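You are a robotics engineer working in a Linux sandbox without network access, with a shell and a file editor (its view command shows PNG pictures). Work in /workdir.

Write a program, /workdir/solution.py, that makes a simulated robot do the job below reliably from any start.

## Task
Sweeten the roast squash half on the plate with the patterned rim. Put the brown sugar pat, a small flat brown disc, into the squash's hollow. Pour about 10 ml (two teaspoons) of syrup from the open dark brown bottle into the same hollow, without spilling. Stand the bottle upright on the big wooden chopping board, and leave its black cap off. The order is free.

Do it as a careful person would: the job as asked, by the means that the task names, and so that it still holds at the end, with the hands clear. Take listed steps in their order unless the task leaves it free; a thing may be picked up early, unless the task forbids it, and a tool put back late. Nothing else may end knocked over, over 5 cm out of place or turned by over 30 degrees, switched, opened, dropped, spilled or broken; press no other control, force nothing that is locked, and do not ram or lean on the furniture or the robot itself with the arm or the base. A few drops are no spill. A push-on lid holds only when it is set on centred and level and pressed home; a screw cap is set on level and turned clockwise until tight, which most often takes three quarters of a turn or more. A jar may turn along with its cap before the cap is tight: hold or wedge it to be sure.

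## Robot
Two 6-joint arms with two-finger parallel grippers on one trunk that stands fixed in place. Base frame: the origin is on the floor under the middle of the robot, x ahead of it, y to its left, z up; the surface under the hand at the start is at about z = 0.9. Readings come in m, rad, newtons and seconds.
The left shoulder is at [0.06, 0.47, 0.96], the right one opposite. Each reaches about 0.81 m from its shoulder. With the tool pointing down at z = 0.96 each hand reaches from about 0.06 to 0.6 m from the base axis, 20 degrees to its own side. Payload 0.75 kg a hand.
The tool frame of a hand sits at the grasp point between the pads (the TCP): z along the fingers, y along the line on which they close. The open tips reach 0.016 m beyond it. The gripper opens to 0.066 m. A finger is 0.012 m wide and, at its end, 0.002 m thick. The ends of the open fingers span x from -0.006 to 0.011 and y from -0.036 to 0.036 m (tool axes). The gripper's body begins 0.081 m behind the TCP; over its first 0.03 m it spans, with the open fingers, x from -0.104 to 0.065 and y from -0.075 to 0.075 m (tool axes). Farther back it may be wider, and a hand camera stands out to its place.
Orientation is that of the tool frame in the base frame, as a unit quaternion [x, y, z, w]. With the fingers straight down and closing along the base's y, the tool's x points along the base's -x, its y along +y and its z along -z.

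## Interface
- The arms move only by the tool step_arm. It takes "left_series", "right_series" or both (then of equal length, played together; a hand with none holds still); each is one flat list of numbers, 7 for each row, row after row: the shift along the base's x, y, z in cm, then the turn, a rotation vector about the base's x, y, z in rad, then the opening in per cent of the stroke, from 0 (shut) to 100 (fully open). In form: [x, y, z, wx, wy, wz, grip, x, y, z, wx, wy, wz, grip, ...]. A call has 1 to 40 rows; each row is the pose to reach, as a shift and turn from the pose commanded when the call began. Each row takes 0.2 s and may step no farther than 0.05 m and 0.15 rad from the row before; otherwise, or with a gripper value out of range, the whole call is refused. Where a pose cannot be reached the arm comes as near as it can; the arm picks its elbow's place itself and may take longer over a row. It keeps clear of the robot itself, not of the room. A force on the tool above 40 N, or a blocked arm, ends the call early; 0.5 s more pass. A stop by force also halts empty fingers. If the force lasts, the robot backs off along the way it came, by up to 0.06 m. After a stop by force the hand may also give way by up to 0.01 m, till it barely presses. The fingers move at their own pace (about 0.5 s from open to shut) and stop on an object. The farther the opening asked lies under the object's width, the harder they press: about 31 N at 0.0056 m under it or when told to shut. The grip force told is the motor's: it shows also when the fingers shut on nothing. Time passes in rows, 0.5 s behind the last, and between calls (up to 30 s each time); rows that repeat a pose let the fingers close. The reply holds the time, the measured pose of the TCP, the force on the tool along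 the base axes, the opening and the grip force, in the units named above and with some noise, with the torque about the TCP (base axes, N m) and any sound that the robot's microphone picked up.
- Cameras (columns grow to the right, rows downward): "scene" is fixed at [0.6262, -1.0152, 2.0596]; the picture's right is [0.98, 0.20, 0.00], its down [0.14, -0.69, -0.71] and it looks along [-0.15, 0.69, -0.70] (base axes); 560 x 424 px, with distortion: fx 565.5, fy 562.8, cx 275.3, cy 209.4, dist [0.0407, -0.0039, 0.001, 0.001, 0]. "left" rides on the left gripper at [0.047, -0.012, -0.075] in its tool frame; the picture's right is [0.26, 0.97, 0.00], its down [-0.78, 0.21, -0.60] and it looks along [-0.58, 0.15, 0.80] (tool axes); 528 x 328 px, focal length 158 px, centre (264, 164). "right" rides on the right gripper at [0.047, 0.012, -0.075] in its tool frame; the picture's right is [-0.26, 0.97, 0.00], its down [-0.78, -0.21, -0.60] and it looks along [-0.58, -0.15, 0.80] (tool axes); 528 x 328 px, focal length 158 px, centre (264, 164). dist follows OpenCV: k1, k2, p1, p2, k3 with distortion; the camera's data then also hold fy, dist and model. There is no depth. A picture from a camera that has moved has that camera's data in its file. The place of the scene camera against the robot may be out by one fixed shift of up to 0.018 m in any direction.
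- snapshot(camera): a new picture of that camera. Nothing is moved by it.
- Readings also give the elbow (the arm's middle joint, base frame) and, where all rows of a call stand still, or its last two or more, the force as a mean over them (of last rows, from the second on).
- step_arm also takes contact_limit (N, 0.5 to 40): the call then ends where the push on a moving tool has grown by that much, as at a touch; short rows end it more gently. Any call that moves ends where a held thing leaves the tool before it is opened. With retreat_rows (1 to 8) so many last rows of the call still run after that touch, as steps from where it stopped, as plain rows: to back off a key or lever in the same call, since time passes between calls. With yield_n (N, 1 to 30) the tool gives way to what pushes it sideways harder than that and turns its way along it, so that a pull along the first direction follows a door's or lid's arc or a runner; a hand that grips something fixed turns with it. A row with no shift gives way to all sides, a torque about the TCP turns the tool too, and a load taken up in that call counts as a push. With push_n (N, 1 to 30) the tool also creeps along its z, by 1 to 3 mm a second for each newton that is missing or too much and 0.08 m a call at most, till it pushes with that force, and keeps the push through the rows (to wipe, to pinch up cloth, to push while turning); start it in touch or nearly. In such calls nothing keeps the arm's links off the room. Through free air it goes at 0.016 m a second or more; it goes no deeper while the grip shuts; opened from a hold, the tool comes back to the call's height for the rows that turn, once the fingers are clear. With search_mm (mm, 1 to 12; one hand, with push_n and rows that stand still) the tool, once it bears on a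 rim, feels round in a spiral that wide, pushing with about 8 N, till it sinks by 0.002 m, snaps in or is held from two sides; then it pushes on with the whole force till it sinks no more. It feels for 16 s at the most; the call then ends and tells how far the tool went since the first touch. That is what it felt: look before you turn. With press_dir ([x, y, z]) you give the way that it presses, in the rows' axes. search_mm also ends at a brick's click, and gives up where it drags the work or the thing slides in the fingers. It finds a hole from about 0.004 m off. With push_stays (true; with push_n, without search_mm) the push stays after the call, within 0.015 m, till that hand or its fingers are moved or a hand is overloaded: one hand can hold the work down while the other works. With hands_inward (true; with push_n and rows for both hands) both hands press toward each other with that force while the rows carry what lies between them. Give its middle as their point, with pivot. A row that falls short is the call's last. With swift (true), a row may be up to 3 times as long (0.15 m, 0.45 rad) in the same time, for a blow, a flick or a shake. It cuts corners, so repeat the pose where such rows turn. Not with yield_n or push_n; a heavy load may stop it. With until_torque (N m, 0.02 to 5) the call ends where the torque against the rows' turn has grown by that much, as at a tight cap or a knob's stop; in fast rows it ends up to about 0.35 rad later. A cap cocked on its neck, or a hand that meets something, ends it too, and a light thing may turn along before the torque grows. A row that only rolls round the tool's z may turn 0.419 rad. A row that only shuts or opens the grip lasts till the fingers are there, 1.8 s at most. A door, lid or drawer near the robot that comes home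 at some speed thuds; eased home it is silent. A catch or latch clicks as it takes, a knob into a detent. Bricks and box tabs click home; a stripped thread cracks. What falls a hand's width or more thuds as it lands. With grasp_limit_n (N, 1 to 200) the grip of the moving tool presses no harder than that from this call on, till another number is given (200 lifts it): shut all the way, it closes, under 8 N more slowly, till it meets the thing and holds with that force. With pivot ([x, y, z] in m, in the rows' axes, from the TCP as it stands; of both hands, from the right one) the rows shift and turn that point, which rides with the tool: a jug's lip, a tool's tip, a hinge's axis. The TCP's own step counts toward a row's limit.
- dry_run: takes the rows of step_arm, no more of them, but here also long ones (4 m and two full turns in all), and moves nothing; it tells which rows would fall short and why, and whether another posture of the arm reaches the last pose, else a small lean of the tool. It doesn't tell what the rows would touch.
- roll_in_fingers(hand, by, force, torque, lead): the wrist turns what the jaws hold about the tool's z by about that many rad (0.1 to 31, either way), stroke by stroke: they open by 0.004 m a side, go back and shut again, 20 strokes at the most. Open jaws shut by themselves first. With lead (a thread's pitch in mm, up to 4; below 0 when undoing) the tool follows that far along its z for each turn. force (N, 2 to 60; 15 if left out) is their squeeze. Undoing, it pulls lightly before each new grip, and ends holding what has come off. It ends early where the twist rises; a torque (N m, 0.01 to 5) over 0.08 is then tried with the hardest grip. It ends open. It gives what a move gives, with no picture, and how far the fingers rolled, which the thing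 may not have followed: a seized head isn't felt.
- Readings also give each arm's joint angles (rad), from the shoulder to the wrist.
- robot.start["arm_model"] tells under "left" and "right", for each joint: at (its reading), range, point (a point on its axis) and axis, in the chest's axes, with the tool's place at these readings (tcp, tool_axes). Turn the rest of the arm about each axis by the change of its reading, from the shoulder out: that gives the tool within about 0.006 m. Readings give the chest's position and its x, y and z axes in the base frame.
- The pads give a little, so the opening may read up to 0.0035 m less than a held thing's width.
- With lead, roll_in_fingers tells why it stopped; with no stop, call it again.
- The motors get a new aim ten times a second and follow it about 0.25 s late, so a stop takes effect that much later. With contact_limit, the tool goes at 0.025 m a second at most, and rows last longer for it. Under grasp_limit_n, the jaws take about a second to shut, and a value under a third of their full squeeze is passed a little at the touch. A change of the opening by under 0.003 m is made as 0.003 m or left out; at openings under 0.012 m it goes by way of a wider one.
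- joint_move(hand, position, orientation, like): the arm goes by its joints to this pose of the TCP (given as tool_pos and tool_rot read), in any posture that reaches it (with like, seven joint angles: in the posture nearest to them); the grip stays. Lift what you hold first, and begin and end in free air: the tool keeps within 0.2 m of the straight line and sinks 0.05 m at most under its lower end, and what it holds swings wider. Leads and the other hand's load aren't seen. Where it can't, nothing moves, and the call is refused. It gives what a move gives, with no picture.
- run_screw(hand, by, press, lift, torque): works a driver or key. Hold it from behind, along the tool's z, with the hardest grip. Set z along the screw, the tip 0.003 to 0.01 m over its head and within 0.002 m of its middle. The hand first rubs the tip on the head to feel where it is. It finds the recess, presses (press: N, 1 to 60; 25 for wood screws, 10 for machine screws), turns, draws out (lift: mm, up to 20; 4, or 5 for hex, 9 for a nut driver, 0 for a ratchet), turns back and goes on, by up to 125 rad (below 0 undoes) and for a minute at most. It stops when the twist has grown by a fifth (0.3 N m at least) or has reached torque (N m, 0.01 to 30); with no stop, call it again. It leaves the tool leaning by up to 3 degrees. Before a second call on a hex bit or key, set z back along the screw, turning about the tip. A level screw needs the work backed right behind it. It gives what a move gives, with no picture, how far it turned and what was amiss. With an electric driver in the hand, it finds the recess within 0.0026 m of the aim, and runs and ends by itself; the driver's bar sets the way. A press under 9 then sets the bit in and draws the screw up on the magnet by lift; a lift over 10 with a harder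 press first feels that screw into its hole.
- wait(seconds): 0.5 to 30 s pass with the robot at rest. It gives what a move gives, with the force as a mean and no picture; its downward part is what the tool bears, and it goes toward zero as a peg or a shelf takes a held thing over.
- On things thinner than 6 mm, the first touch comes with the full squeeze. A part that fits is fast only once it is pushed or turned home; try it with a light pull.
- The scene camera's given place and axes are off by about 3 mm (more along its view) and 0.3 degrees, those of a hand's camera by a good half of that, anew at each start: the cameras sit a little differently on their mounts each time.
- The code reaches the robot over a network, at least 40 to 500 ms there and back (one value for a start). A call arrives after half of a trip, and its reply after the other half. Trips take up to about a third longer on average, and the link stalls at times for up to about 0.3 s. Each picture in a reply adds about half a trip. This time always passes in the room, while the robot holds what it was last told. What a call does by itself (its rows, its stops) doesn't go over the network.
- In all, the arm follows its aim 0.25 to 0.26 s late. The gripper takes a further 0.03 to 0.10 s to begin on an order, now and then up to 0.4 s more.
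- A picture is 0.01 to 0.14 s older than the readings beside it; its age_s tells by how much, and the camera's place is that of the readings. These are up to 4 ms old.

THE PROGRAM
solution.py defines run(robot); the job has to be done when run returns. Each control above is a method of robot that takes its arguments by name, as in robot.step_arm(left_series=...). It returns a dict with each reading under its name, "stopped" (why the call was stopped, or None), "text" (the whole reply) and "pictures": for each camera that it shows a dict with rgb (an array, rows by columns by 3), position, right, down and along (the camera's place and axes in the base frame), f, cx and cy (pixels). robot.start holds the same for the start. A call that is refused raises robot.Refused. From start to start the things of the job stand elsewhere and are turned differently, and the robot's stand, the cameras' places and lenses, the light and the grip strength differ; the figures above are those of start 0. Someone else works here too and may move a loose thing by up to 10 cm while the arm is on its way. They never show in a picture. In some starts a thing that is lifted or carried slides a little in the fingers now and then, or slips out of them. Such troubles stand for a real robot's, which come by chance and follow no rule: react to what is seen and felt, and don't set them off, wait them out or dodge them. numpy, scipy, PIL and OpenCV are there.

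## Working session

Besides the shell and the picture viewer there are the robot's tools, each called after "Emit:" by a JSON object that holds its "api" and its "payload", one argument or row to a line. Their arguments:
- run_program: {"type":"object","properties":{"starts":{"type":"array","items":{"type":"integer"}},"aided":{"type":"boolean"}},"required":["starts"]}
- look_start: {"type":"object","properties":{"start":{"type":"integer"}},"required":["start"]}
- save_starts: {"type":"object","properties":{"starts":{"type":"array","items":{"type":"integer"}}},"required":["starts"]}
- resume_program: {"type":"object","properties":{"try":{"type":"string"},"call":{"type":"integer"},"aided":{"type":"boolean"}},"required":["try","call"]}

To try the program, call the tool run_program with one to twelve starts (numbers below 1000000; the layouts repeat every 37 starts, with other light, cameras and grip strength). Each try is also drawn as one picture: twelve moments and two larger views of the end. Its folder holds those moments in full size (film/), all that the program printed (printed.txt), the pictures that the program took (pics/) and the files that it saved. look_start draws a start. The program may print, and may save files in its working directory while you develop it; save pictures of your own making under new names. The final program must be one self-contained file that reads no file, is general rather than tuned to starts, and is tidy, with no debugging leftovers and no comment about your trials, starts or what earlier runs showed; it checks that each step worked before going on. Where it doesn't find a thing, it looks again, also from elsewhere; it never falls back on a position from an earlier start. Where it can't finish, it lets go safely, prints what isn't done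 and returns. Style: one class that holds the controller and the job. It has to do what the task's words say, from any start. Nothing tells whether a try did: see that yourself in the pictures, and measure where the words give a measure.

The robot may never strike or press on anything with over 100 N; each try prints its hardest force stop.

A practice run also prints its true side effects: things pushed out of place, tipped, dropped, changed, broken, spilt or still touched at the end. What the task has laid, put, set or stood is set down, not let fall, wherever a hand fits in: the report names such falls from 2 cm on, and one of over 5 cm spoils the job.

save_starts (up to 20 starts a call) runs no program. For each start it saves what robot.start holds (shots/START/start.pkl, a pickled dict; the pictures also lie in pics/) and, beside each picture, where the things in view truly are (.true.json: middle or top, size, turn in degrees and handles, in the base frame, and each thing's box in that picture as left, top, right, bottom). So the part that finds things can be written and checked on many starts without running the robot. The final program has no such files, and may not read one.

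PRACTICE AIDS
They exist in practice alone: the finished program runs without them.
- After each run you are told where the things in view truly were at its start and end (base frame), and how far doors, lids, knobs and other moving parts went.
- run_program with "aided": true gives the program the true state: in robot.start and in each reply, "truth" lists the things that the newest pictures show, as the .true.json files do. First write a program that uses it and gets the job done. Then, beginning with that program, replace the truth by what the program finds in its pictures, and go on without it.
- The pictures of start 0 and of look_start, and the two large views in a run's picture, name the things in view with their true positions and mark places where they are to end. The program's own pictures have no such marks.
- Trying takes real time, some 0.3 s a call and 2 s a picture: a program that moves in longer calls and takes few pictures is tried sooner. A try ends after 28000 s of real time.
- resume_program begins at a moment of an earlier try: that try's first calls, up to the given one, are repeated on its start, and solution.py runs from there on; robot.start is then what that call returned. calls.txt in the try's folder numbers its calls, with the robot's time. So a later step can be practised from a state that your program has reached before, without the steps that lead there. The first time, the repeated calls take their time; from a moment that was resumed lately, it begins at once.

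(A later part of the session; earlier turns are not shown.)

View /workdir/dev/m0.png

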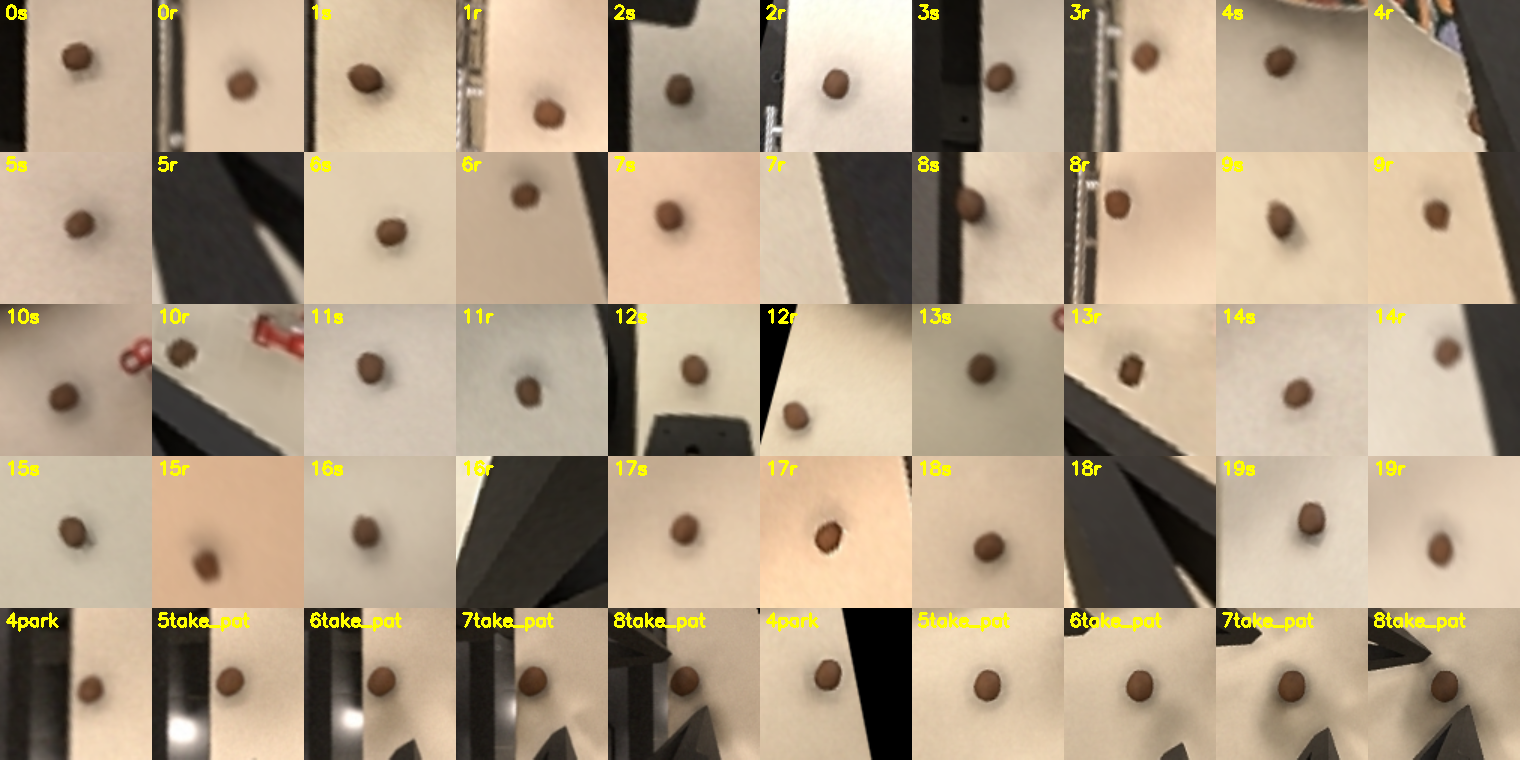

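```bash
cd /workdir && ls -la . dev runs | head -100 && cat dev/core.py
```

```text
.:
total 60
drwxr-xr-x  7 agent agent  4096 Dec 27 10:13 .
drwxr-xr-x 22 root  root   4096 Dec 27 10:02 ..
drwxr-xr-x  2 agent agent  4096 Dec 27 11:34 dev
drwxr-xr-x  2 agent agent  4096 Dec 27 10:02 pics
drwxr-xr-x 16 agent agent  4096 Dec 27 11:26 runs
drwxr-xr-x 22 agent agent  4096 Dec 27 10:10 shots
-rw-r--r--  1 agent agent 32663 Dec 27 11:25 solution.py
drwxr-xr-x  3 agent agent  4096 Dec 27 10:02 start0

dev:
total 31816
drwxr-xr-x 2 agent agent     4096 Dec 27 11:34 .
drwxr-xr-x 7 agent agent     4096 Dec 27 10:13 ..
-rw-r--r-- 1 agent agent      781 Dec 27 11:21 b1.py
-rw-r--r-- 1 agent agent     3645 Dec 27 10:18 base.py
-rw-r--r-- 1 agent agent     1120 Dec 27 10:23 botcal.py
-rw-r--r-- 1 agent agent    33492 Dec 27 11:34 core.py
-rw-r--r-- 1 agent agent      994 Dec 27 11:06 dbg.py
-rw-r--r-- 1 agent agent     2358 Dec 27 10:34 exp1.py
-rw-r--r-- 1 agent agent      665 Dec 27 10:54 exp2.py
-rw-r--r-- 1 agent agent     1510 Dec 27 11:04 exp3.py
-rw-r--r-- 1 agent agent     1782 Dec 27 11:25 exp4.py
-rw-r--r-- 1 agent agent      939 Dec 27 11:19 fb.py
-rw-r--r-- 1 agent agent     1074 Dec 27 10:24 fing.py
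-rw-r--r-- 1 agent agent     2534 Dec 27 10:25 fingcal.py
-rw-r--r-- 1 agent agent     1097 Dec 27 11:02 held1.py
-rw-r--r-- 1 agent agent      511 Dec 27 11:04 held2.py
-rw-r--r-- 1 agent agent  1144180 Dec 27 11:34 m0.png
-rw-r--r-- 1 agent agent  3164615 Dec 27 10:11 m1.png
-rw-r--r-- 1 agent agent      621 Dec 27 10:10 mont.py
-rw-r--r-- 1 agent agent     1307 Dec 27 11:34 off.py
-rw-r--r-- 1 agent agent      525 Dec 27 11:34 pat1.py
-rw-r--r-- 1 agent agent      952 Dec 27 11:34 pat2.py
-rw-r--r-- 1 agent agent     3127 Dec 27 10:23 platecal.py
-rw-r--r-- 1 agent agent      940 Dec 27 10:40 pool1.py
-rw-r--r-- 1 agent agent     1364 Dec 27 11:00 pool2.py
-rw-r--r-- 1 agent agent      958 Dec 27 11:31 show.py
-rw-r--r-- 1 agent agent      513 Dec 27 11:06 t1.py
-rw-r--r-- 1 agent agent      634 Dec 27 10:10 tab.py
-rw-r--r-- 1 agent agent 28113268 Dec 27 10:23 views.pkl
-rw-r--r-- 1 agent agent     2835 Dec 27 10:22 vis.py
-rw-r--r-- 1 agent agent      506 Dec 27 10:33 zoom.py

runs:
total 64
drwxr-xr-x 16 agent agent 4096 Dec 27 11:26 .
drwxr-xr-x  7 agent agent 4096 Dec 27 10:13 ..
drwxr-xr-x  4 agent agent 4096 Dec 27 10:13 002_start0
drwxr-xr-x  4 agent agent 4096 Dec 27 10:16 003_start0
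drwxr-xr-x  4 agent agent 4096 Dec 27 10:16 003_start1
drwxr-xr-x  4 agent agent 4096 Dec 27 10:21 004_start0
drwxr-xr-x  4 agent agent 4096 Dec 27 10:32 005_start0
drwxr-xr-x  4 agent agent 4096 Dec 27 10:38 006_start0
drwxr-xr-x  4 agent agent 4096 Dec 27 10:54 007_start0
drwxr-xr-x  4 agent agent 4096 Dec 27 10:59 008_start0
drwxr-xr-x  4 agent agent 4096 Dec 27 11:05 009_start0
drwxr-xr-x  4 agent agent 4096 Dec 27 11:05 009_start2
drwxr-xr-x  4 agent agent 4096 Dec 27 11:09 010_start0
drwxr-xr-x  4 agent agent 4096 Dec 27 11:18 010_start2
drwxr-xr-x  4 agent agent 4096 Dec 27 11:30 011_start13
drwxr-xr-x  4 agent agent 4096 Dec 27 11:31 011_start3
"""Sweeten a roast squash half: pour syrup into its hollow, add the sugar pat, put the bottle on the board."""
from types import SimpleNamespace

import cv2
import numpy as np
from scipy.spatial.transform import Rotation

UP = np.array([0.0, 0.0, 1.0])
DEG = np.pi / 180

# The robot (metres; tool frame where it concerns a hand).
SHOULDER = {"left": np.array([0.06, 0.47, 0.96]), "right": np.array([0.06, -0.47, 0.96])}
LENS_PLACE = {"left": np.array([0.047, -0.0124, -0.0755]), "right": np.array([0.047, 0.0124, -0.0755])}
LENS_AXES = {
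    "left": np.array([[0.2555, 0.9668, 0], [-0.7763, 0.205, -0.596], [-0.5762, 0.1525, 0.803]]),
    "right": np.array([[-0.2555, 0.9668, 0], [-0.7763, -0.205, -0.596], [-0.5762, -0.1525, 0.803]]),
}
WRIST_REACH, HAND_LENGTH = 0.585, 0.2
PARK = {"left": np.array([0.26, 0.42, 1.22, 55 * DEG, 0]), "right": np.array([0.3, -0.4, 1.13, 65 * DEG, 170 * DEG])}
STROKE = 0.066
TIP = np.array([0.004, 0.0, 0.016])
# Finger shapes as (x, distance outward from the pad, z): two convex pieces, and the edges that the camera sees.
FINGER_PIECES = (
    np.array([[0, 0, 16.5], [9, 0, 16.5], [9, 2, 16.5], [0, 2, 16.5], [-14, 0, -55], [18, 0, -60],
              [14, 26, -30], [-8, 26, -30]]) / 1000,
    np.array([[14, 24, -28], [-12, 24, -28], [15, 38, -32], [-14, 40, -32], [17, 43, -60], [-20, 45, -55],
              [-20, 0, -55], [18, 0, -70], [-30, 45, -80], [-30, 0, -80]]) / 1000,
)
FINGER_EDGES = np.array([[[8.4, 4.1, 13.7], [12.7, 12.5, -6.8]], [[6.8, 0, 15.7], [2.2, 0, 15.7]],
                         [[-2.0, 0, 12.2], [-15.9, 3.8, -26.4]]]) / 1000

# The things (metres; heights from what each stands on).
COUNTER = 0.9
PLATE_BAND = ((0.1146, 0.0177), (0.1498, 0.026))  # radius and height of the pattern's inner and outer border
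BOTTLE_PROFILE = np.array([[0, 27.8], [88, 27.8], [100, 26.2], [110, 23.3], [120, 18.6], [130, 13.4],
                           [135, 12.5], [150, 12.5]]) / 1000  # height, radius
BOTTLE_HEIGHT, NECK = BOTTLE_PROFILE[-1]
BOTTLE_RADIUS = BOTTLE_PROFILE[0, 1]
LABEL = (0.027, 0.085)
GRASP_HEIGHT = 0.05
PAT_RADIUS, PAT_HEIGHT = 0.0098, 0.009
HOLLOW_FLOOR = 0.019
GLAZE_RADIUS, GLAZE_LEVEL = 0.0225, 0.024  # the glossy film that the hollow holds from roasting
HOLLOW_FLARE = 0.85  # growth of the hollow's radius with height
SQUASH_TOP = 0.047
BOARD_TOP = 0.038
DOSE = 10.0  # ml


class Unfinished(Exception):
    """A step of the job could not be done."""


class SquashJob:
    def __init__(self, robot):
        self.robot = robot
        self.state = robot.start
        self.grip = {hand: 100.0 for hand in SHOULDER}
        self.command = {hand: self.pose(hand) for hand in SHOULDER}
        self.lens_shift = {hand: np.zeros(3) for hand in SHOULDER}
        self.lean = {hand: np.zeros(3) for hand in SHOULDER}
        self.scene_shift = np.zeros(3)

    # ------------------------------------------------------------------ geometry

    @staticmethod
    def unit(v):
        return v / np.maximum(np.linalg.norm(v, axis=-1, keepdims=True), 1e-12)

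    @staticmethod
    def turn(vector):
        return Rotation.from_rotvec(vector).as_matrix()

    @classmethod
    def outward(cls, hand, point):
        """The level direction from the hand's shoulder to the point."""
        return cls.unit((point[:3] - SHOULDER[hand]) * [1, 1, 0])

    @classmethod
    def axes(cls, hand, pose):
        """Tool axes of a pose (x, y, z, pitch, roll): the fingers lie in the arm's upright plane."""
        out = cls.outward(hand, pose)
        z = out * np.cos(pose[3]) - UP * np.sin(pose[3])
        y = np.cross(UP, out)
        return np.column_stack([np.cross(y, z), y, z]) @ cls.turn(UP * pose[4])

    @classmethod
    def steepest(cls, hand, point, limit):
        """The steepest pitch up to the limit at which the hand reaches the point with some bend left in the elbow."""
        for pitch in np.arange(limit, 0, -DEG):
            wrist = point - HAND_LENGTH * (cls.outward(hand, point) * np.cos(pitch) - UP * np.sin(pitch))
            if np.linalg.norm(wrist - SHOULDER[hand]) < WRIST_REACH:
                break
        return pitch

    # ------------------------------------------------------------------ motion

    def pose(self, hand):
        """The pose (x, y, z, pitch, roll) that the motors read."""
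        place = np.array(self.state[hand + "_tool_pos"])
        axes = Rotation.from_quat(self.state[hand + "_tool_rot"]).as_matrix()
        pitch = np.arctan2(-axes[2, 2], axes[:, 2] @ self.outward(hand, place))
        rest = self.axes(hand, np.r_[place, pitch, 0]).T @ axes
        return np.r_[place, pitch, np.arctan2(rest[1, 0], rest[0, 0])]

    def swing(self, hand, pose):
        """Go through free air by the joints; this also makes the commanded pose exactly known."""
        quaternion = Rotation.from_matrix(self.axes(hand, pose)).as_quat()
        self.state = self.robot.joint_move(hand=hand, position=pose[:3].tolist(), orientation=quaternion.tolist())
        self.command[hand] = self.pose(hand) if self.state["stopped"] else np.array(pose)

    def play(self, hand, poses, **options):
        """Command these poses, one a row. Returns why the arm stopped, or None."""
        for first in range(0, len(poses), 40):
            start = self.command[hand]
            back = self.axes(hand, start).T
            rows = []
            for pose in poses[first:first + 40]:
                turn = Rotation.from_matrix(self.axes(hand, pose) @ back).as_rotvec()
                rows += np.r_[(pose[:3] - start[:3]) * 100, turn, self.grip[hand]].tolist()
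            self.state = self.robot.step_arm(**{hand + "_series": rows}, **options)
            self.command[hand] = np.array(pose)
            if self.state["stopped"]:
                self.command[hand] = self.pose(hand)
                return self.state["stopped"]
        return None

    def path(self, hand, start, goal, speed, spin=0.5):
        """Rows from start to goal that ease in and out; speed in m/s, spin in rad/s."""
        step = goal - start
        swept = np.linalg.norm(self.outward(hand, goal) - self.outward(hand, start)) * 1.3
        seconds = max(np.linalg.norm(step[:3]) / speed, (np.hypot(step[3], step[4]) + swept) / spin)
        count = int(seconds * 1.3 / 0.2) + 1
        share = np.arange(1, count + 1) / count
        return list(start + np.outer(share - 0.3 * np.sin(2 * np.pi * share) / (2 * np.pi), step))

    def move(self, hand, goal, speed=0.15, spin=0.5, within=0.004, tries=4):
        """Bring the read pose to the goal; the soft joints' error is taken out in a few more calls."""
        start = self.command[hand]
        stopped = self.play(hand, self.path(hand, start, start + goal - self.pose(hand), speed, spin))
        for _ in range(tries):
            error = goal - self.pose(hand)
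            if stopped or np.linalg.norm(error * [1, 1, 1, 0.1, 0.1]) < within:
                break
            stopped = self.play(hand, [self.command[hand] + np.clip(0.8 * error, -0.02, 0.02)])
        return stopped

    def set_grip(self, hand, width, **options):
        self.grip[hand] = float(np.clip(100 * width / STROKE, 0, 100))
        self.play(hand, [self.command[hand]] * 3, **options)
        return self.state[hand + "_gripper_width"]

    # ------------------------------------------------------------------ cameras

    def view(self, name, picture):
        """A picture with its camera's pose; for a hand also the tool's pose and where the fingers hide the room."""
        u, _, v = np.linalg.svd(np.array([picture["right"], picture["down"], picture["along"]]))
        view = SimpleNamespace(
            name=name, rgb=np.asarray(picture["rgb"], np.float32), eye=np.array(picture["position"], float), axes=u @ v,
            focal=np.array([picture["f"], picture.get("fy", picture["f"])]), dist=picture.get("dist"),
            centre=np.array([picture["cx"], picture["cy"]]) - 0.5, clear=np.ones(picture["rgb"].shape[:2], np.uint8))
        if name == "scene":
            view.eye += self.scene_shift
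            return view
        view.tool = view.axes.T @ LENS_AXES[name]
        view.tcp = view.eye - view.tool @ LENS_PLACE[name]
        view.eye += view.tool @ self.lens_shift[name]
        for side in (-1, 1):
            for piece in FINGER_PIECES:
                points = (piece + [0, self.state[name + "_gripper_width"] / 2, 0]) * [1, side, 1]
                self.hide(view, view.tcp + points @ view.tool.T, 5)
        self.tip_view(view, self.lean[name])
        return view

    def look(self, name):
        return self.view(name, self.robot.snapshot(camera=name)["pictures"][name])

    def tip_view(self, view, vector):
        """Turn a hand's view about its TCP."""
        turn = self.turn(vector)
        view.eye = view.tcp + turn @ (view.eye - view.tcp)
        view.axes = view.axes @ turn.T
        view.tool = turn @ view.tool

    def hide(self, view, points, margin):
        """Leave the outline of these points, and some pixels round it, out of all searches."""
        hull = cv2.convexHull(np.clip(self.project(view, points), -5000, 5000).astype(np.int32))
        cv2.fillPoly(view.clear, [hull], 0)
        cv2.polylines(view.clear, [hull], True, 0, 2 * margin + 1)

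    @staticmethod
    def project(view, points):
        local = (points - view.eye) @ view.axes.T
        flat = local[..., :2] / np.maximum(local[..., 2:], 1e-3)
        if view.dist is not None:
            k1, k2, p1, p2, k3 = view.dist
            x, y = flat[..., 0], flat[..., 1]
            r = np.minimum(x * x + y * y, 2)
            gain = 1 + r * (k1 + r * (k2 + r * k3))
            flat = np.stack([x * gain + 2 * p1 * x * y + p2 * (r + 2 * x * x),
                             y * gain + p1 * (r + 2 * y * y) + 2 * p2 * x * y], -1)
        return flat * view.focal + view.centre

    @staticmethod
    def sample(image, pixels, smooth=True):
        """Image values at an array of pixels (rows by columns by 2); zero outside."""
        pixels = np.clip(pixels, -10, 2000).astype(np.float32)
        mode = cv2.INTER_LINEAR if smooth else cv2.INTER_NEAREST
        return np.concatenate([cv2.remap(image, pixels[i:i + 30000], None, mode) for i in range(0, len(pixels), 30000)])

    @staticmethod
    def blur(image, sigma):
        return cv2.GaussianBlur(image, (0, 0), sigma)

    @staticmethod
    def grid(centre, spans, step):
        ticks = [np.arange(-round(span / step), round(span / step) + 1) * step for span in spans]
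        return centre + np.stack(np.meshgrid(*ticks), -1).reshape(-1, 3)

    # ------------------------------------------------------------------ fitting outlines to pictures
    # An outline is a set of points on a thing's edges, each with the normal of the plane through the eye and the
    # edge. The normal points to the brighter side.

    def edge_pixels(self, view, outline):
        points, normals = outline
        return self.project(view, points), self.unit(normals @ view.axes[:2].T)

    def contrast(self, view, shade, outline, gap):
        """For each of many outlines: how much brighter the picture is on the side that should be, point by point."""
        pixels, across = self.edge_pixels(view, outline)
        sides = [pixels + gap * across, pixels - gap * across]
        bright, dark = (self.sample(shade, side) for side in sides)
        seen = self.sample(view.clear, sides[0], False) & self.sample(view.clear, sides[1], False)
        return (bright - dark) / (bright + dark + 20) * seen, seen

    def nearest_edges(self, view, shade, outline, reach):
        """Where each point's edge really lies, within reach pixels; and whether there is one."""
        pixels, across = self.edge_pixels(view, outline)
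        steps = np.arange(-reach - 1.5, reach + 1.6, 0.5)
        lines = pixels[:, None] + steps[:, None] * across[:, None]
        values = self.sample(self.blur(shade, 0.5 + reach / 10), lines)
        rise, steps = values[:, 4:] - values[:, :-4], steps[2:-2]
< truncated lines 307-412 >
...ear - view.eye)
        feet = self.grid(near, (span, span, 0), 0.008)
        score, _ = self.contrast(view, self.blur(shade, 0.004 * scale), self.plate_outline(view.eye, feet, UP, 36),
                                 0.009 * scale)
        foot = feet[np.argmax(np.minimum(score, 0.25).sum(1))]
        if view.name == "scene":
            found = self.fit_round(view, shade, self.plate_outline, foot, UP, 0.012, 0.005, (5, 3, 2, 2))
        else:
            found = self.fit_round(view, shade, self.plate_outline, foot, UP, 0.02, 0.07, (14, 10, 7, 4, 3, 2))
        if found.share < 0.6 or found.hits < 70:
            return None
        if view.name != "scene":
            self.level_view(view, found)
        return found.foot

    def find_discs(self, view, shade, near, span, radius, count):
        """The places in a level square that look most like a dark disc of this radius, best first."""
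        places = self.grid(near, (span, span, 0), radius / 4)
        gap = 0.4 * radius * view.focal[0] / np.linalg.norm(places - view.eye, axis=1)
        score, seen = self.contrast(view, self.blur(shade, gap.max() / 3), self.circle_outline(view.eye, places, UP, radius, 16, 1),
                                    gap[:, None, None])
        score = np.minimum(score, 0.25).sum(1) / np.maximum(seen.sum(1), 10)
        for _ in range(count):
            best = np.argmax(score)
            yield places[best], score[best]
            score[np.linalg.norm(places - places[best], axis=1) < 2 * radius] = -np.inf

    def fit_disc(self, view, shade, centre, radius, spread, reaches):
        """Fit a level, dark disc's place and radius; reaches are in metres."""
        scale = view.focal[0] / np.linalg.norm(centre - view.eye)
        numbers, share, hits = self.align(
            view, shade, lambda n: self.circle_outline(view.eye, centre + [n[0], n[1], 0], UP, radius + n[2], 48, 1),
            [0.005, 0.005, spread], np.maximum(np.array(reaches) * scale, 2))
        return SimpleNamespace(centre=centre + [*numbers[:2], 0], radius=radius + numbers[2], share=share, hits=hits)

    def colours(self, view, centre, radius):
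        """The picture's colours at the visible points of a level circle."""
        pixels = self.project(view, self.circle_outline(view.eye, centre, UP, radius, 24, 1)[0])[None]
        return self.sample(view.rgb, pixels)[self.sample(view.clear, pixels, False) > 0]

    def find_pat(self, view, near, span):
        """The middle of the pat's underside, or None: a small brown spot with paler things all round it."""
        soft = self.blur(view.rgb, 0.7) + 10
        shade = 250 * np.minimum(soft[..., 2] / soft[..., 0], 1)
        for centre, score in self.find_discs(view, shade, near + PAT_HEIGHT / 2 * UP, span, PAT_RADIUS, 6):
            inside, around = self.colours(view, centre, 0.4 * PAT_RADIUS), self.colours(view, centre, 2.2 * PAT_RADIUS)
            if len(inside) < 12 or len(around) < 8:
                continue
            around = around[around[:, 1] >= np.median(around[:, 1])]
            red, green, blue = np.log((inside.mean(0) + 5) / (around.mean(0) + 5))
            found = self.fit_disc(view, shade, centre, PAT_RADIUS, 0.001, (0.004, 0.002))
            self.note("disc", centre, score, green, red - green, red - blue, found.share, found.radius)
            if score > 0.1 and -2.2 < green < -0.4 and 0.12 < red - green < min(0.8 * (red - blue), 0.75) and found.share > 0.5:
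                return found.centre - PAT_HEIGHT / 2 * UP
        return None

    def flesh_shade(self, view):
        """How yellow the picture is: the squash's flesh is bright in this, glaze and syrup are dark."""
        return 3 * np.maximum(view.rgb[..., 1] - view.rgb[..., 2], 0)

    def find_hollow(self, view, near, span):
        """The middle of the hollow's floor, or None."""
        shade = self.flesh_shade(view)
        rise = (GLAZE_LEVEL - HOLLOW_FLOOR) * UP
        for centre, score in self.find_discs(view, shade, near + rise, span, 1.15 * GLAZE_RADIUS, 1):
            found = self.fit_disc(view, shade, centre, 1.08 * GLAZE_RADIUS, 0.002, (0.007, 0.004, 0.002))
            self.note("hollow", found.centre, score, found.share, found.hits, found.radius)
            if score > 0.12 and found.hits > 10:
                return found.centre - rise
        return None

    @staticmethod
    def bottle_shade(view, distance):
        """The picture's green, with the label's print and stripes wiped out."""
        size = 2 * int(0.0025 * view.focal[0] / distance) + 1
        return cv2.morphologyEx(view.rgb[..., 1], cv2.MORPH_CLOSE, cv2.getStructuringElement(cv2.MORPH_ELLIPSE, (size, size)))

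    def bottle_score(self, view, shade, feet, axis, gap):
        """How well the picture shows a bottle at each of these places: label borders and flanks must all be there."""
        score, _ = self.contrast(view, self.blur(shade, gap / 2), self.bottle_outline(view.eye, feet, axis, 8), gap)
        score = np.minimum(score, 0.4)
        parts = [score[:, :8], score[:, 8:16], score[:, 20:30], score[:, 30:]]
        means = np.array([part.mean(1) for part in parts])
        return means.mean(0) + means[:2].min(0)

    def find_bottle(self, view, near, span):
        """The middle of the standing bottle's foot, or None."""
        feet = self.grid(near, (span, span, 0), 0.005)
        scale = view.focal[0] / np.linalg.norm(near + 0.06 * UP - view.eye)
        score = self.bottle_score(view, view.rgb[..., 1], feet, UP, 0.007 * scale)
        fixed = view.name == "scene"
        fits = []
        for _ in range(5):
            peak = feet[np.argmax(score)]
            score[np.linalg.norm(feet - peak, axis=1) < 0.025] = -np.inf
            scale = view.focal[0] / np.linalg.norm(peak + 0.06 * UP - view.eye)
            close = self.grid(peak, (0.018, 0.018, 0 if fixed else 0.012), 0.003)
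            shade = self.bottle_shade(view, view.focal[0] / scale)
            peak = close[np.argmax(self.bottle_score(view, shade, close, UP, 0.004 * scale))]
            reaches = np.maximum(np.array([0.004, 0.003, 0.002, 0.001]) * scale, 2)
            fits.append(self.fit_round(view, shade, self.bottle_outline, peak, UP,
                                       (0.008, 0.008, 0.0005 if fixed else 0.008), 0.005 if fixed else 0.05, reaches))
            if fits[-1].hits > 55 and fits[-1].share > 0.7:
                break
        found = max(fits, key=lambda fit: fit.hits)
        if found.share < 0.55 or found.hits < 38:
            return None
        if not fixed:
            self.level_view(view, found)
        return found.foot

    def find_held_bottle(self, view):
        """Measure how the bottle sits in the left hand; it may have slid or swivelled between the pads."""
        shade = self.bottle_shade(view, 0.06)
        guesses = []
        for angle in np.arange(-20, 61, 4) * DEG:
            axis, aside = view.tool @ [-np.cos(angle), 0, -np.sin(angle)], view.tool @ [-np.sin(angle), 0, np.cos(angle)]
            feet = np.array([view.tcp - height * axis + depth * aside for height in np.arange(0.02, 0.11, 0.002)
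                             for depth in np.arange(-0.016, 0.013, 0.002)])
            score = self.bottle_score(view, shade, feet, axis, 5)
            guesses.append((score.max(), feet[np.argmax(score)], axis))
        guesses.sort(key=lambda guess: -guess[0])
        guesses.insert(0, (0, view.tcp + view.tool @ self.held.foot, view.tool @ self.held.axis))
        found = max((self.fit_round(view, shade, self.bottle_outline, foot, axis, 0.003, 0.05, (8, 6, 4, 3, 2))
                     for _, foot, axis in guesses[:5]), key=lambda fit: fit.hits)
        self.note("held", found.share, found.hits, view.tool.T @ (found.foot - view.tcp), view.tool.T @ found.axis)
        if found.share < 0.4 or found.hits < 25:
            return False
        self.held = SimpleNamespace(foot=view.tool.T @ (found.foot - view.tcp), axis=view.tool.T @ found.axis)
        return True

    # ------------------------------------------------------------------ the sugar pat

    def true_axes(self, hand, pose):
        return self.turn(self.lean[hand]) @ self.axes(hand, pose)

    def tip_pose(self, point):
        """The right hand's pose, from above, that puts the middle of its fingertips at the point."""
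        pose = np.r_[point, self.steepest("right", point + 0.02 * UP, 76 * DEG), PARK["right"][4]]
        pose[:3] -= self.true_axes("right", pose) @ TIP
        return pose

    def take_pat(self, pat):
        """Come down on the pat step by step, looking anew before each, and pinch it lightly."""
        self.set_grip("right", STROKE)
        heights = (0.1, 0.05, 0.02)
        stage = 0
        for _ in range(12):
            self.move("right", self.tip_pose(pat + heights[stage] * UP), within=0.002 if stage == 2 else 0.008)
            view = self.look("right")
            seen = self.find_pat(view, pat, 0.13)
            if seen is None:
                return False
            moved, pat = np.linalg.norm(seen - pat), seen
            self.note("pat", stage, pat, moved)
            stage = 0 if moved > 0.03 else stage + (moved < 0.006 or stage < 2)
            if stage == len(heights):
                break
        else:
            return False
        self.grip["right"] = 100 * 0.042 / STROKE
        self.move("right", self.tip_pose(pat - 0.001 * UP), 0.03, within=0.0015, tries=2)
        self.note("down", self.pose("right") - self.tip_pose(pat), self.command["right"] - self.pose("right"), self.state["right_force"])
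        self.look("right")
        width = self.set_grip("right", 0, grasp_limit_n=4)
        self.note("shut", width, self.state["right_grasp_force"])
        self.look("right")
        self.move("right", self.pose("right") + [0, 0, 0.075, 0, 0], 0.06, tries=0)
        self.note("up", self.state["right_gripper_width"], self.state["right_grasp_force"])
        self.look("right")
        return self.holds("right")

    def holds(self, hand):
        low, high = (0.04, 0.06) if hand == "left" else (0.006, 0.025)
        return self.grip[hand] == 0 and low < self.state[hand + "_gripper_width"] < high

    def lay_pat(self):
        """Carry the pat over the hollow, centre it by the camera and set it down."""
        for height, speed in ((0.075, 0.12), (0.05, 0.05), (0.05, 0.05)):
            self.move("right", self.tip_pose(self.hollow + height * UP), speed, within=0.002)
            if not self.holds("right"):
                return False
            before = self.hollow
            if not self.locate_hollow(self.look("right")):
                raise Unfinished("the squash's hollow was lost from sight")
            self.note("lay", self.hollow, self.hollow - before)
        self.move("right", self.tip_pose(self.hollow + 0.004 * UP), 0.03, within=0.002, tries=2)
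        self.look("right")
        self.set_grip("right", self.state["right_gripper_width"] + 0.011)
        self.look("right")
        self.move("right", self.tip_pose(self.hollow + 0.06 * UP), 0.04, tries=0)
        self.set_grip("right", STROKE)
        self.look("right")
        return True

    # ------------------------------------------------------------------ the bottle

    def upright_pose(self, point, axis):
        """The left hand's pose at this point for which an axis (tool frame) truly stands upright."""
        pose = np.r_[point, np.arctan2(-axis[2], -axis[0]), 0]
        for _ in range(5):
            error = np.cross(self.true_axes("left", pose) @ axis, UP)
            out = self.outward("left", pose)
            pose[3] += error @ np.cross(UP, out)
            pose[4] += error @ out / np.cos(pose[3])
        return pose

    def standing_pose(self, foot):
        """The left hand's pose that holds the bottle upright with its foot at this point."""
        pose = self.upright_pose(foot, self.held.axis)
        return self.upright_pose(foot - self.true_axes("left", pose) @ self.held.foot, self.held.axis)

    def take_bottle(self, foot):
        """Close in on the bottle step by step, looking anew before each, and shut the fingers on its label."""
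        self.set_grip("left", STROKE)
        stages = ((0.14, 0.12, 50), (0.08, 0.025, 30), (0.04, 0, 28), (0.014, 0, 28), (-0.004, 0, 28))
        stage = 0
        for _ in range(16):
            back, rise, pitch = stages[stage]
            back = min(back, np.linalg.norm((foot - SHOULDER["left"])[:2]) - 0.2)
            point = foot - back * self.outward("left", foot) + (GRASP_HEIGHT + rise) * UP
            axis = np.array([-np.cos(pitch * DEG), 0, -np.sin(pitch * DEG)])
            self.move("left", self.upright_pose(point, axis), 0.12 if stage < 2 else 0.04, within=0.002 if stage else 0.01)
            view = self.look("left")
            seen = self.find_bottle(view, foot, 0.12 if stage < 3 else 0.02)
            if seen is None:
                return False
            miss = view.tcp + back * self.outward("left", seen) - seen - (GRASP_HEIGHT + rise) * UP
            foot = seen
            aside = abs(miss @ view.tool[:, 1])
            self.note("bottle", stage, foot, miss, aside, self.lean["left"] / DEG)
            if np.linalg.norm(miss) > 0.035 and stage:
                stage = 0
            elif aside < (0.03, 0.012, 0.004, 0.004, 0.004)[stage]:
                stage += 1
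            if stage == len(stages):
                break
        else:
            return False
        self.held = SimpleNamespace(foot=view.tool.T @ (foot - view.tcp) * [1, 0, 1], axis=view.tool.T @ UP)
        self.set_grip("left", 0)
        if not self.holds("left"):
            return False
        self.move("left", self.pose("left") + [0, 0, 0.055, 0, 0], 0.06, tries=0)
        return self.holds("left") and self.find_held_bottle(self.look("left"))

    # ------------------------------------------------------------------ pouring

    @staticmethod
    def lip(foot, axis):
        """The lowest point of the mouth of a tilted bottle."""
        down = axis * axis[2] - UP
        return foot + BOTTLE_HEIGHT * axis + NECK * down / max(np.linalg.norm(down), 0.1)

    def pour_pose(self, target, tilt, pitch):
        """The left hand's pose with the bottle's lip over the target, as low as the hand and bottle may safely go."""
        pose = np.r_[target, pitch, tilt]
        fingers = np.concatenate([(piece + [0, BOTTLE_RADIUS, 0]) * [1, side, 1] for piece in FINGER_PIECES for side in (-1, 1)])
        for _ in range(8):
            axes = self.true_axes("left", pose)
            foot, axis = axes @ self.held.foot, axes @ self.held.axis
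            lowest = min((fingers @ axes[2]).min(), foot[2] - BOTTLE_RADIUS * np.sin(tilt), self.lip(foot, axis)[2] - 0.02)
            pose[:2] = (target - self.lip(foot, axis))[:2]
            pose[2] = target[2] - HOLLOW_FLOOR + SQUASH_TOP + 0.012 - lowest
            pose[4] += 1.2 * (tilt - np.arccos(axis[2]))
        return pose

    def note(self, *values):
        pass
```

```bash
cd /workdir && cat dev/dbg.py dev/exp4.py dev/off.py dev/show.py dev/pat1.py dev/pat2.py
```

```text
import pickle
np.set_printoptions(suppress=True, precision=4, linewidth=220)
class Debug(SquashJob):
    def __init__(s, robot):
        s.log=[]; s.tag=''; s.truths=[]
        super().__init__(robot)
    def note(s,*v): print(f"[{s.state['t']:.1f}]",*[round(x,4) if isinstance(x,float) else x for x in v])
    def truth(s,n):
        for t in s.state.get('truth') or []:
            if t['name']==n: return t
    def view(s,name,picture):
        import sys
        f=sys._getframe(2 if sys._getframe(1).f_code.co_name=='look' else 1).f_code.co_name
        s.log.append(dict(tag=f"{len(s.log)}{s.tag or f}",cam=name,pic=picture,last={k:v for k,v in s.state.items() if k not in('pictures','text','arm_model')},truth=s.state.get('truth'),
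            mem=pickle.dumps({k:v for k,v in vars(s).items() if k not in('robot','state','log','truths') and not hasattr(v,'rgb') and not callable(v)})))
        return super().view(name,picture)
    def save(s): pickle.dump(s.log,open('log.pkl','wb'))
class Aided(Debug):
    def find_pat(s,view,near,span):
        t=s.truth('brown sugar pat'); return np.r_[t['centre'][:2],0.9]+s.off
    def locate_hollow(s,view):
        p=s.find_plate(view,s.hollow*[1,1,0]+[0,0,0.9],0.03); s.note('plate',p)
        if p is not None: s.hollow=p+HOLLOW_FLOOR*UP
        return True
def run(robot):
    e=Aided(robot); e.off=np.zeros(3)
    e.state=dict(robot.start)
    sq=np.array(e.truth('squash')['top']); b=np.array(e.truth('maple syrup bottle')['centre']); b[2]=0.9; pat=np.r_[e.truth('brown sugar pat')['centre'][:2],0.9]
    try:
        for h in SHOULDER: e.calibrate_lens(e.view(h,robot.start['pictures'][h]))
        for h in SHOULDER: e.swing(h,PARK[h])
        e.tag='park'; e.look('scene'); e.look('left'); v=e.look('right'); e.tag=''
        p=e.find_plate(v,sq-0.019*UP,0.03); print('plate',p,e.lean['right']/DEG)
        e.hollow=sq
        print(e.take_pat(pat),e.truth('brown sugar pat'))
        e.lay_pat(); print(e.truth('brown sugar pat'),e.truth('squash'))
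        e.move('right',np.r_[e.hollow-0.1*e.outward('right',sq)+0.12*UP,45*DEG,170*DEG],tries=0)
        print(e.take_bottle(b),e.held)
        v=e.outward('right',sq)
        e.move('right',np.r_[e.hollow-0.055*v+0.07*UP,35*DEG,170*DEG]); e.tag='ref'; e.locate_hollow(e.look('right'))
        pitch=e.steepest('left',e.pour_pose(sq,88*DEG,25*DEG)[:3],32*DEG); print('pitch',pitch/DEG)
        P=e.pour_pose(sq,40*DEG,pitch); e.move('left',P+[0.02,0.02,0.015,0,0],0.1,tries=1)
        for t in(50,60,70,76):
            e.move('left',e.pour_pose(sq,t*DEG,pitch),0.05,tries=1); e.tag=f't{t}'; e.look('right'); print(t,e.truth('maple syrup bottle'),e.state['left_joint angles'])
            if t in(60,76): e.look('left')
        e.look('scene')
    finally: e.save()
import sys,pickle,json,os,time; sys.path.insert(0,'dev')
from types import SimpleNamespace
import numpy as np, cv2
from mont import mont
from vis import draw
import core
from core import *
np.set_printoptions(suppress=True,linewidth=200)
def start(i):
    s=pickle.load(open(f'shots/{i}/start.pkl','rb')); T={}
    for c in ['scene','left','right']:
        for t in json.load(open(f'shots/{i}/pics/000_{c}.true.json'))['things']: T[t['name']]=t
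    return s,T
def job(i):
    s,T=start(i); J=SquashJob(SimpleNamespace(start=s))
    for h in('left','right'): J.calibrate_lens(J.view(h,s['pictures'][h]))
    return J,s,T
def foot(t): return np.r_[t['centre'][:2],t['foot_top_z'][0]]
def logview(J,l):
    J.state=l['last']; return J.view(l['cam'],l['pic'])
def crop(im,uv,k,w=200):
    c=((uv.max(0)+uv.min(0))/2*k).astype(int); p=cv2.copyMakeBorder(im,w,w,w,w,0); c=np.clip(c,0,[im.shape[1],im.shape[0]]); return p[c[1]:c[1]+2*w,c[0]:c[0]+2*w]
def pr(*a): print('    ',*[x if isinstance(x,str) else np.round(x,4) for x in a])
def tr(l,name):
    for t in l['truth'] or []:
        if t['name']==name: return t
def loadlog(run): return pickle.load(open(f'runs/{run}/log.pkl','rb'))
def restore(J,l):
    for k,v in pickle.loads(l['mem']).items():
        if k!='tag': setattr(J,k,v)
    return logview(J,l)
import sys; sys.path.insert(0,'dev')
from mont import *
import pickle,glob
# usage: show.py cols scale RUN:ids RUN:ids ...
ims=[];lab=[]
for a in sys.argv[3:]:
    r,_,ids=a.partition(':'); L=pickle.load(open(glob.glob(f'runs/{r}*')[0]+'/log.pkl','rb')) if not glob.glob(f'runs/{r}') else pickle.load(open(f'runs/{r}/log.pkl','rb'))
    sel=[]
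    for t in (ids.split(',') if ids else [f'0-{len(L)-1}']):
        if t[0].isdigit():
            lo,_,hi=t.partition('-'); sel+=list(range(int(lo),int(hi or lo)+1))
        else: sel+=[i for i,l in enumerate(L) if t in l['tag']]
    for i in sel:
        if i<len(L): ims.append(np.ascontiguousarray(L[i]['pic']['rgb'][:,:,::-1])); lab.append(r.split('start')[-1]+':'+L[i]['tag'])
h=min(i.shape[0] for i in ims)
ims=[i if i.shape[0]==h else cv2.resize(i,None,fx=h/i.shape[0],fy=h/i.shape[0],interpolation=cv2.INTER_AREA) for i in ims]
mont(ims,int(sys.argv[1]),'dev/m0.png',scale=float(sys.argv[2]),labels=lab)
from off import *
for i in range(20):
    J,s,T=job(i); p=np.r_[T['brown sugar pat']['centre'][:2],0.9]
    for c in('scene','right'):
        v=J.view(c,s['pictures'][c]); N=[]; J.note=lambda *a:N.append(a)
        vis=J.sample(v.clear,J.project(v,p[None,None]),False)[0,0]
        t=time.time(); f=J.find_pat(v,np.array([0.42,-0.3,0.9]),0.27)
        print(i,c,vis,None if f is None else ((f-p)*1e3).round(0)[:2],round(time.time()-t,2),len(N),*[np.round(x,3) for x in (N[-1] if f is not None else N[0] if N else [0])[1:]])
from off import *
ims=[];lab=[]
def rect(J,v,p):
    g=J.grid(p+0.0045*UP,(0.05,0.05,0),0.001).reshape(101,101,3); im=J.sample(v.rgb,J.project(v,g))
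    ims.append(cv2.resize(im.astype(np.uint8)[::-1,:,::-1],None,fx=1.5,fy=1.5))
    c=J.blur(im,2); r=(c[...,0]+5)/(c[...,2]+5); d=r[30:71,30:71]; y,x=np.unravel_index(np.argmax(d),d.shape); col=c[y+30,x+30]
    ar=np.median(im[im[...,1]>np.percentile(im[...,1],60)],0)
    return col.round(),ar.round(),np.log((col+5)/(ar+5)).round(2)
for i in range(20):
    J,s,T=job(i); p=np.r_[T['brown sugar pat']['centre'][:2],0.9]
    for c in('scene','right'):
        v=J.view(c,s['pictures'][c]); print(i,c,*rect(J,v,p)); lab.append(f'{i}{c[0]}')
for run,st in(('011_start3',3),('011_start13',13)):
    J,s,T=job(st); p=np.r_[T['brown sugar pat']['centre'][:2],0.9]
    for l in loadlog(run)[4:9]:
        print(run,l['tag'],*rect(J,restore(J,l),p)); lab.append(l['tag'])
mont(ims,10,'dev/m0.png',labels=lab)
```

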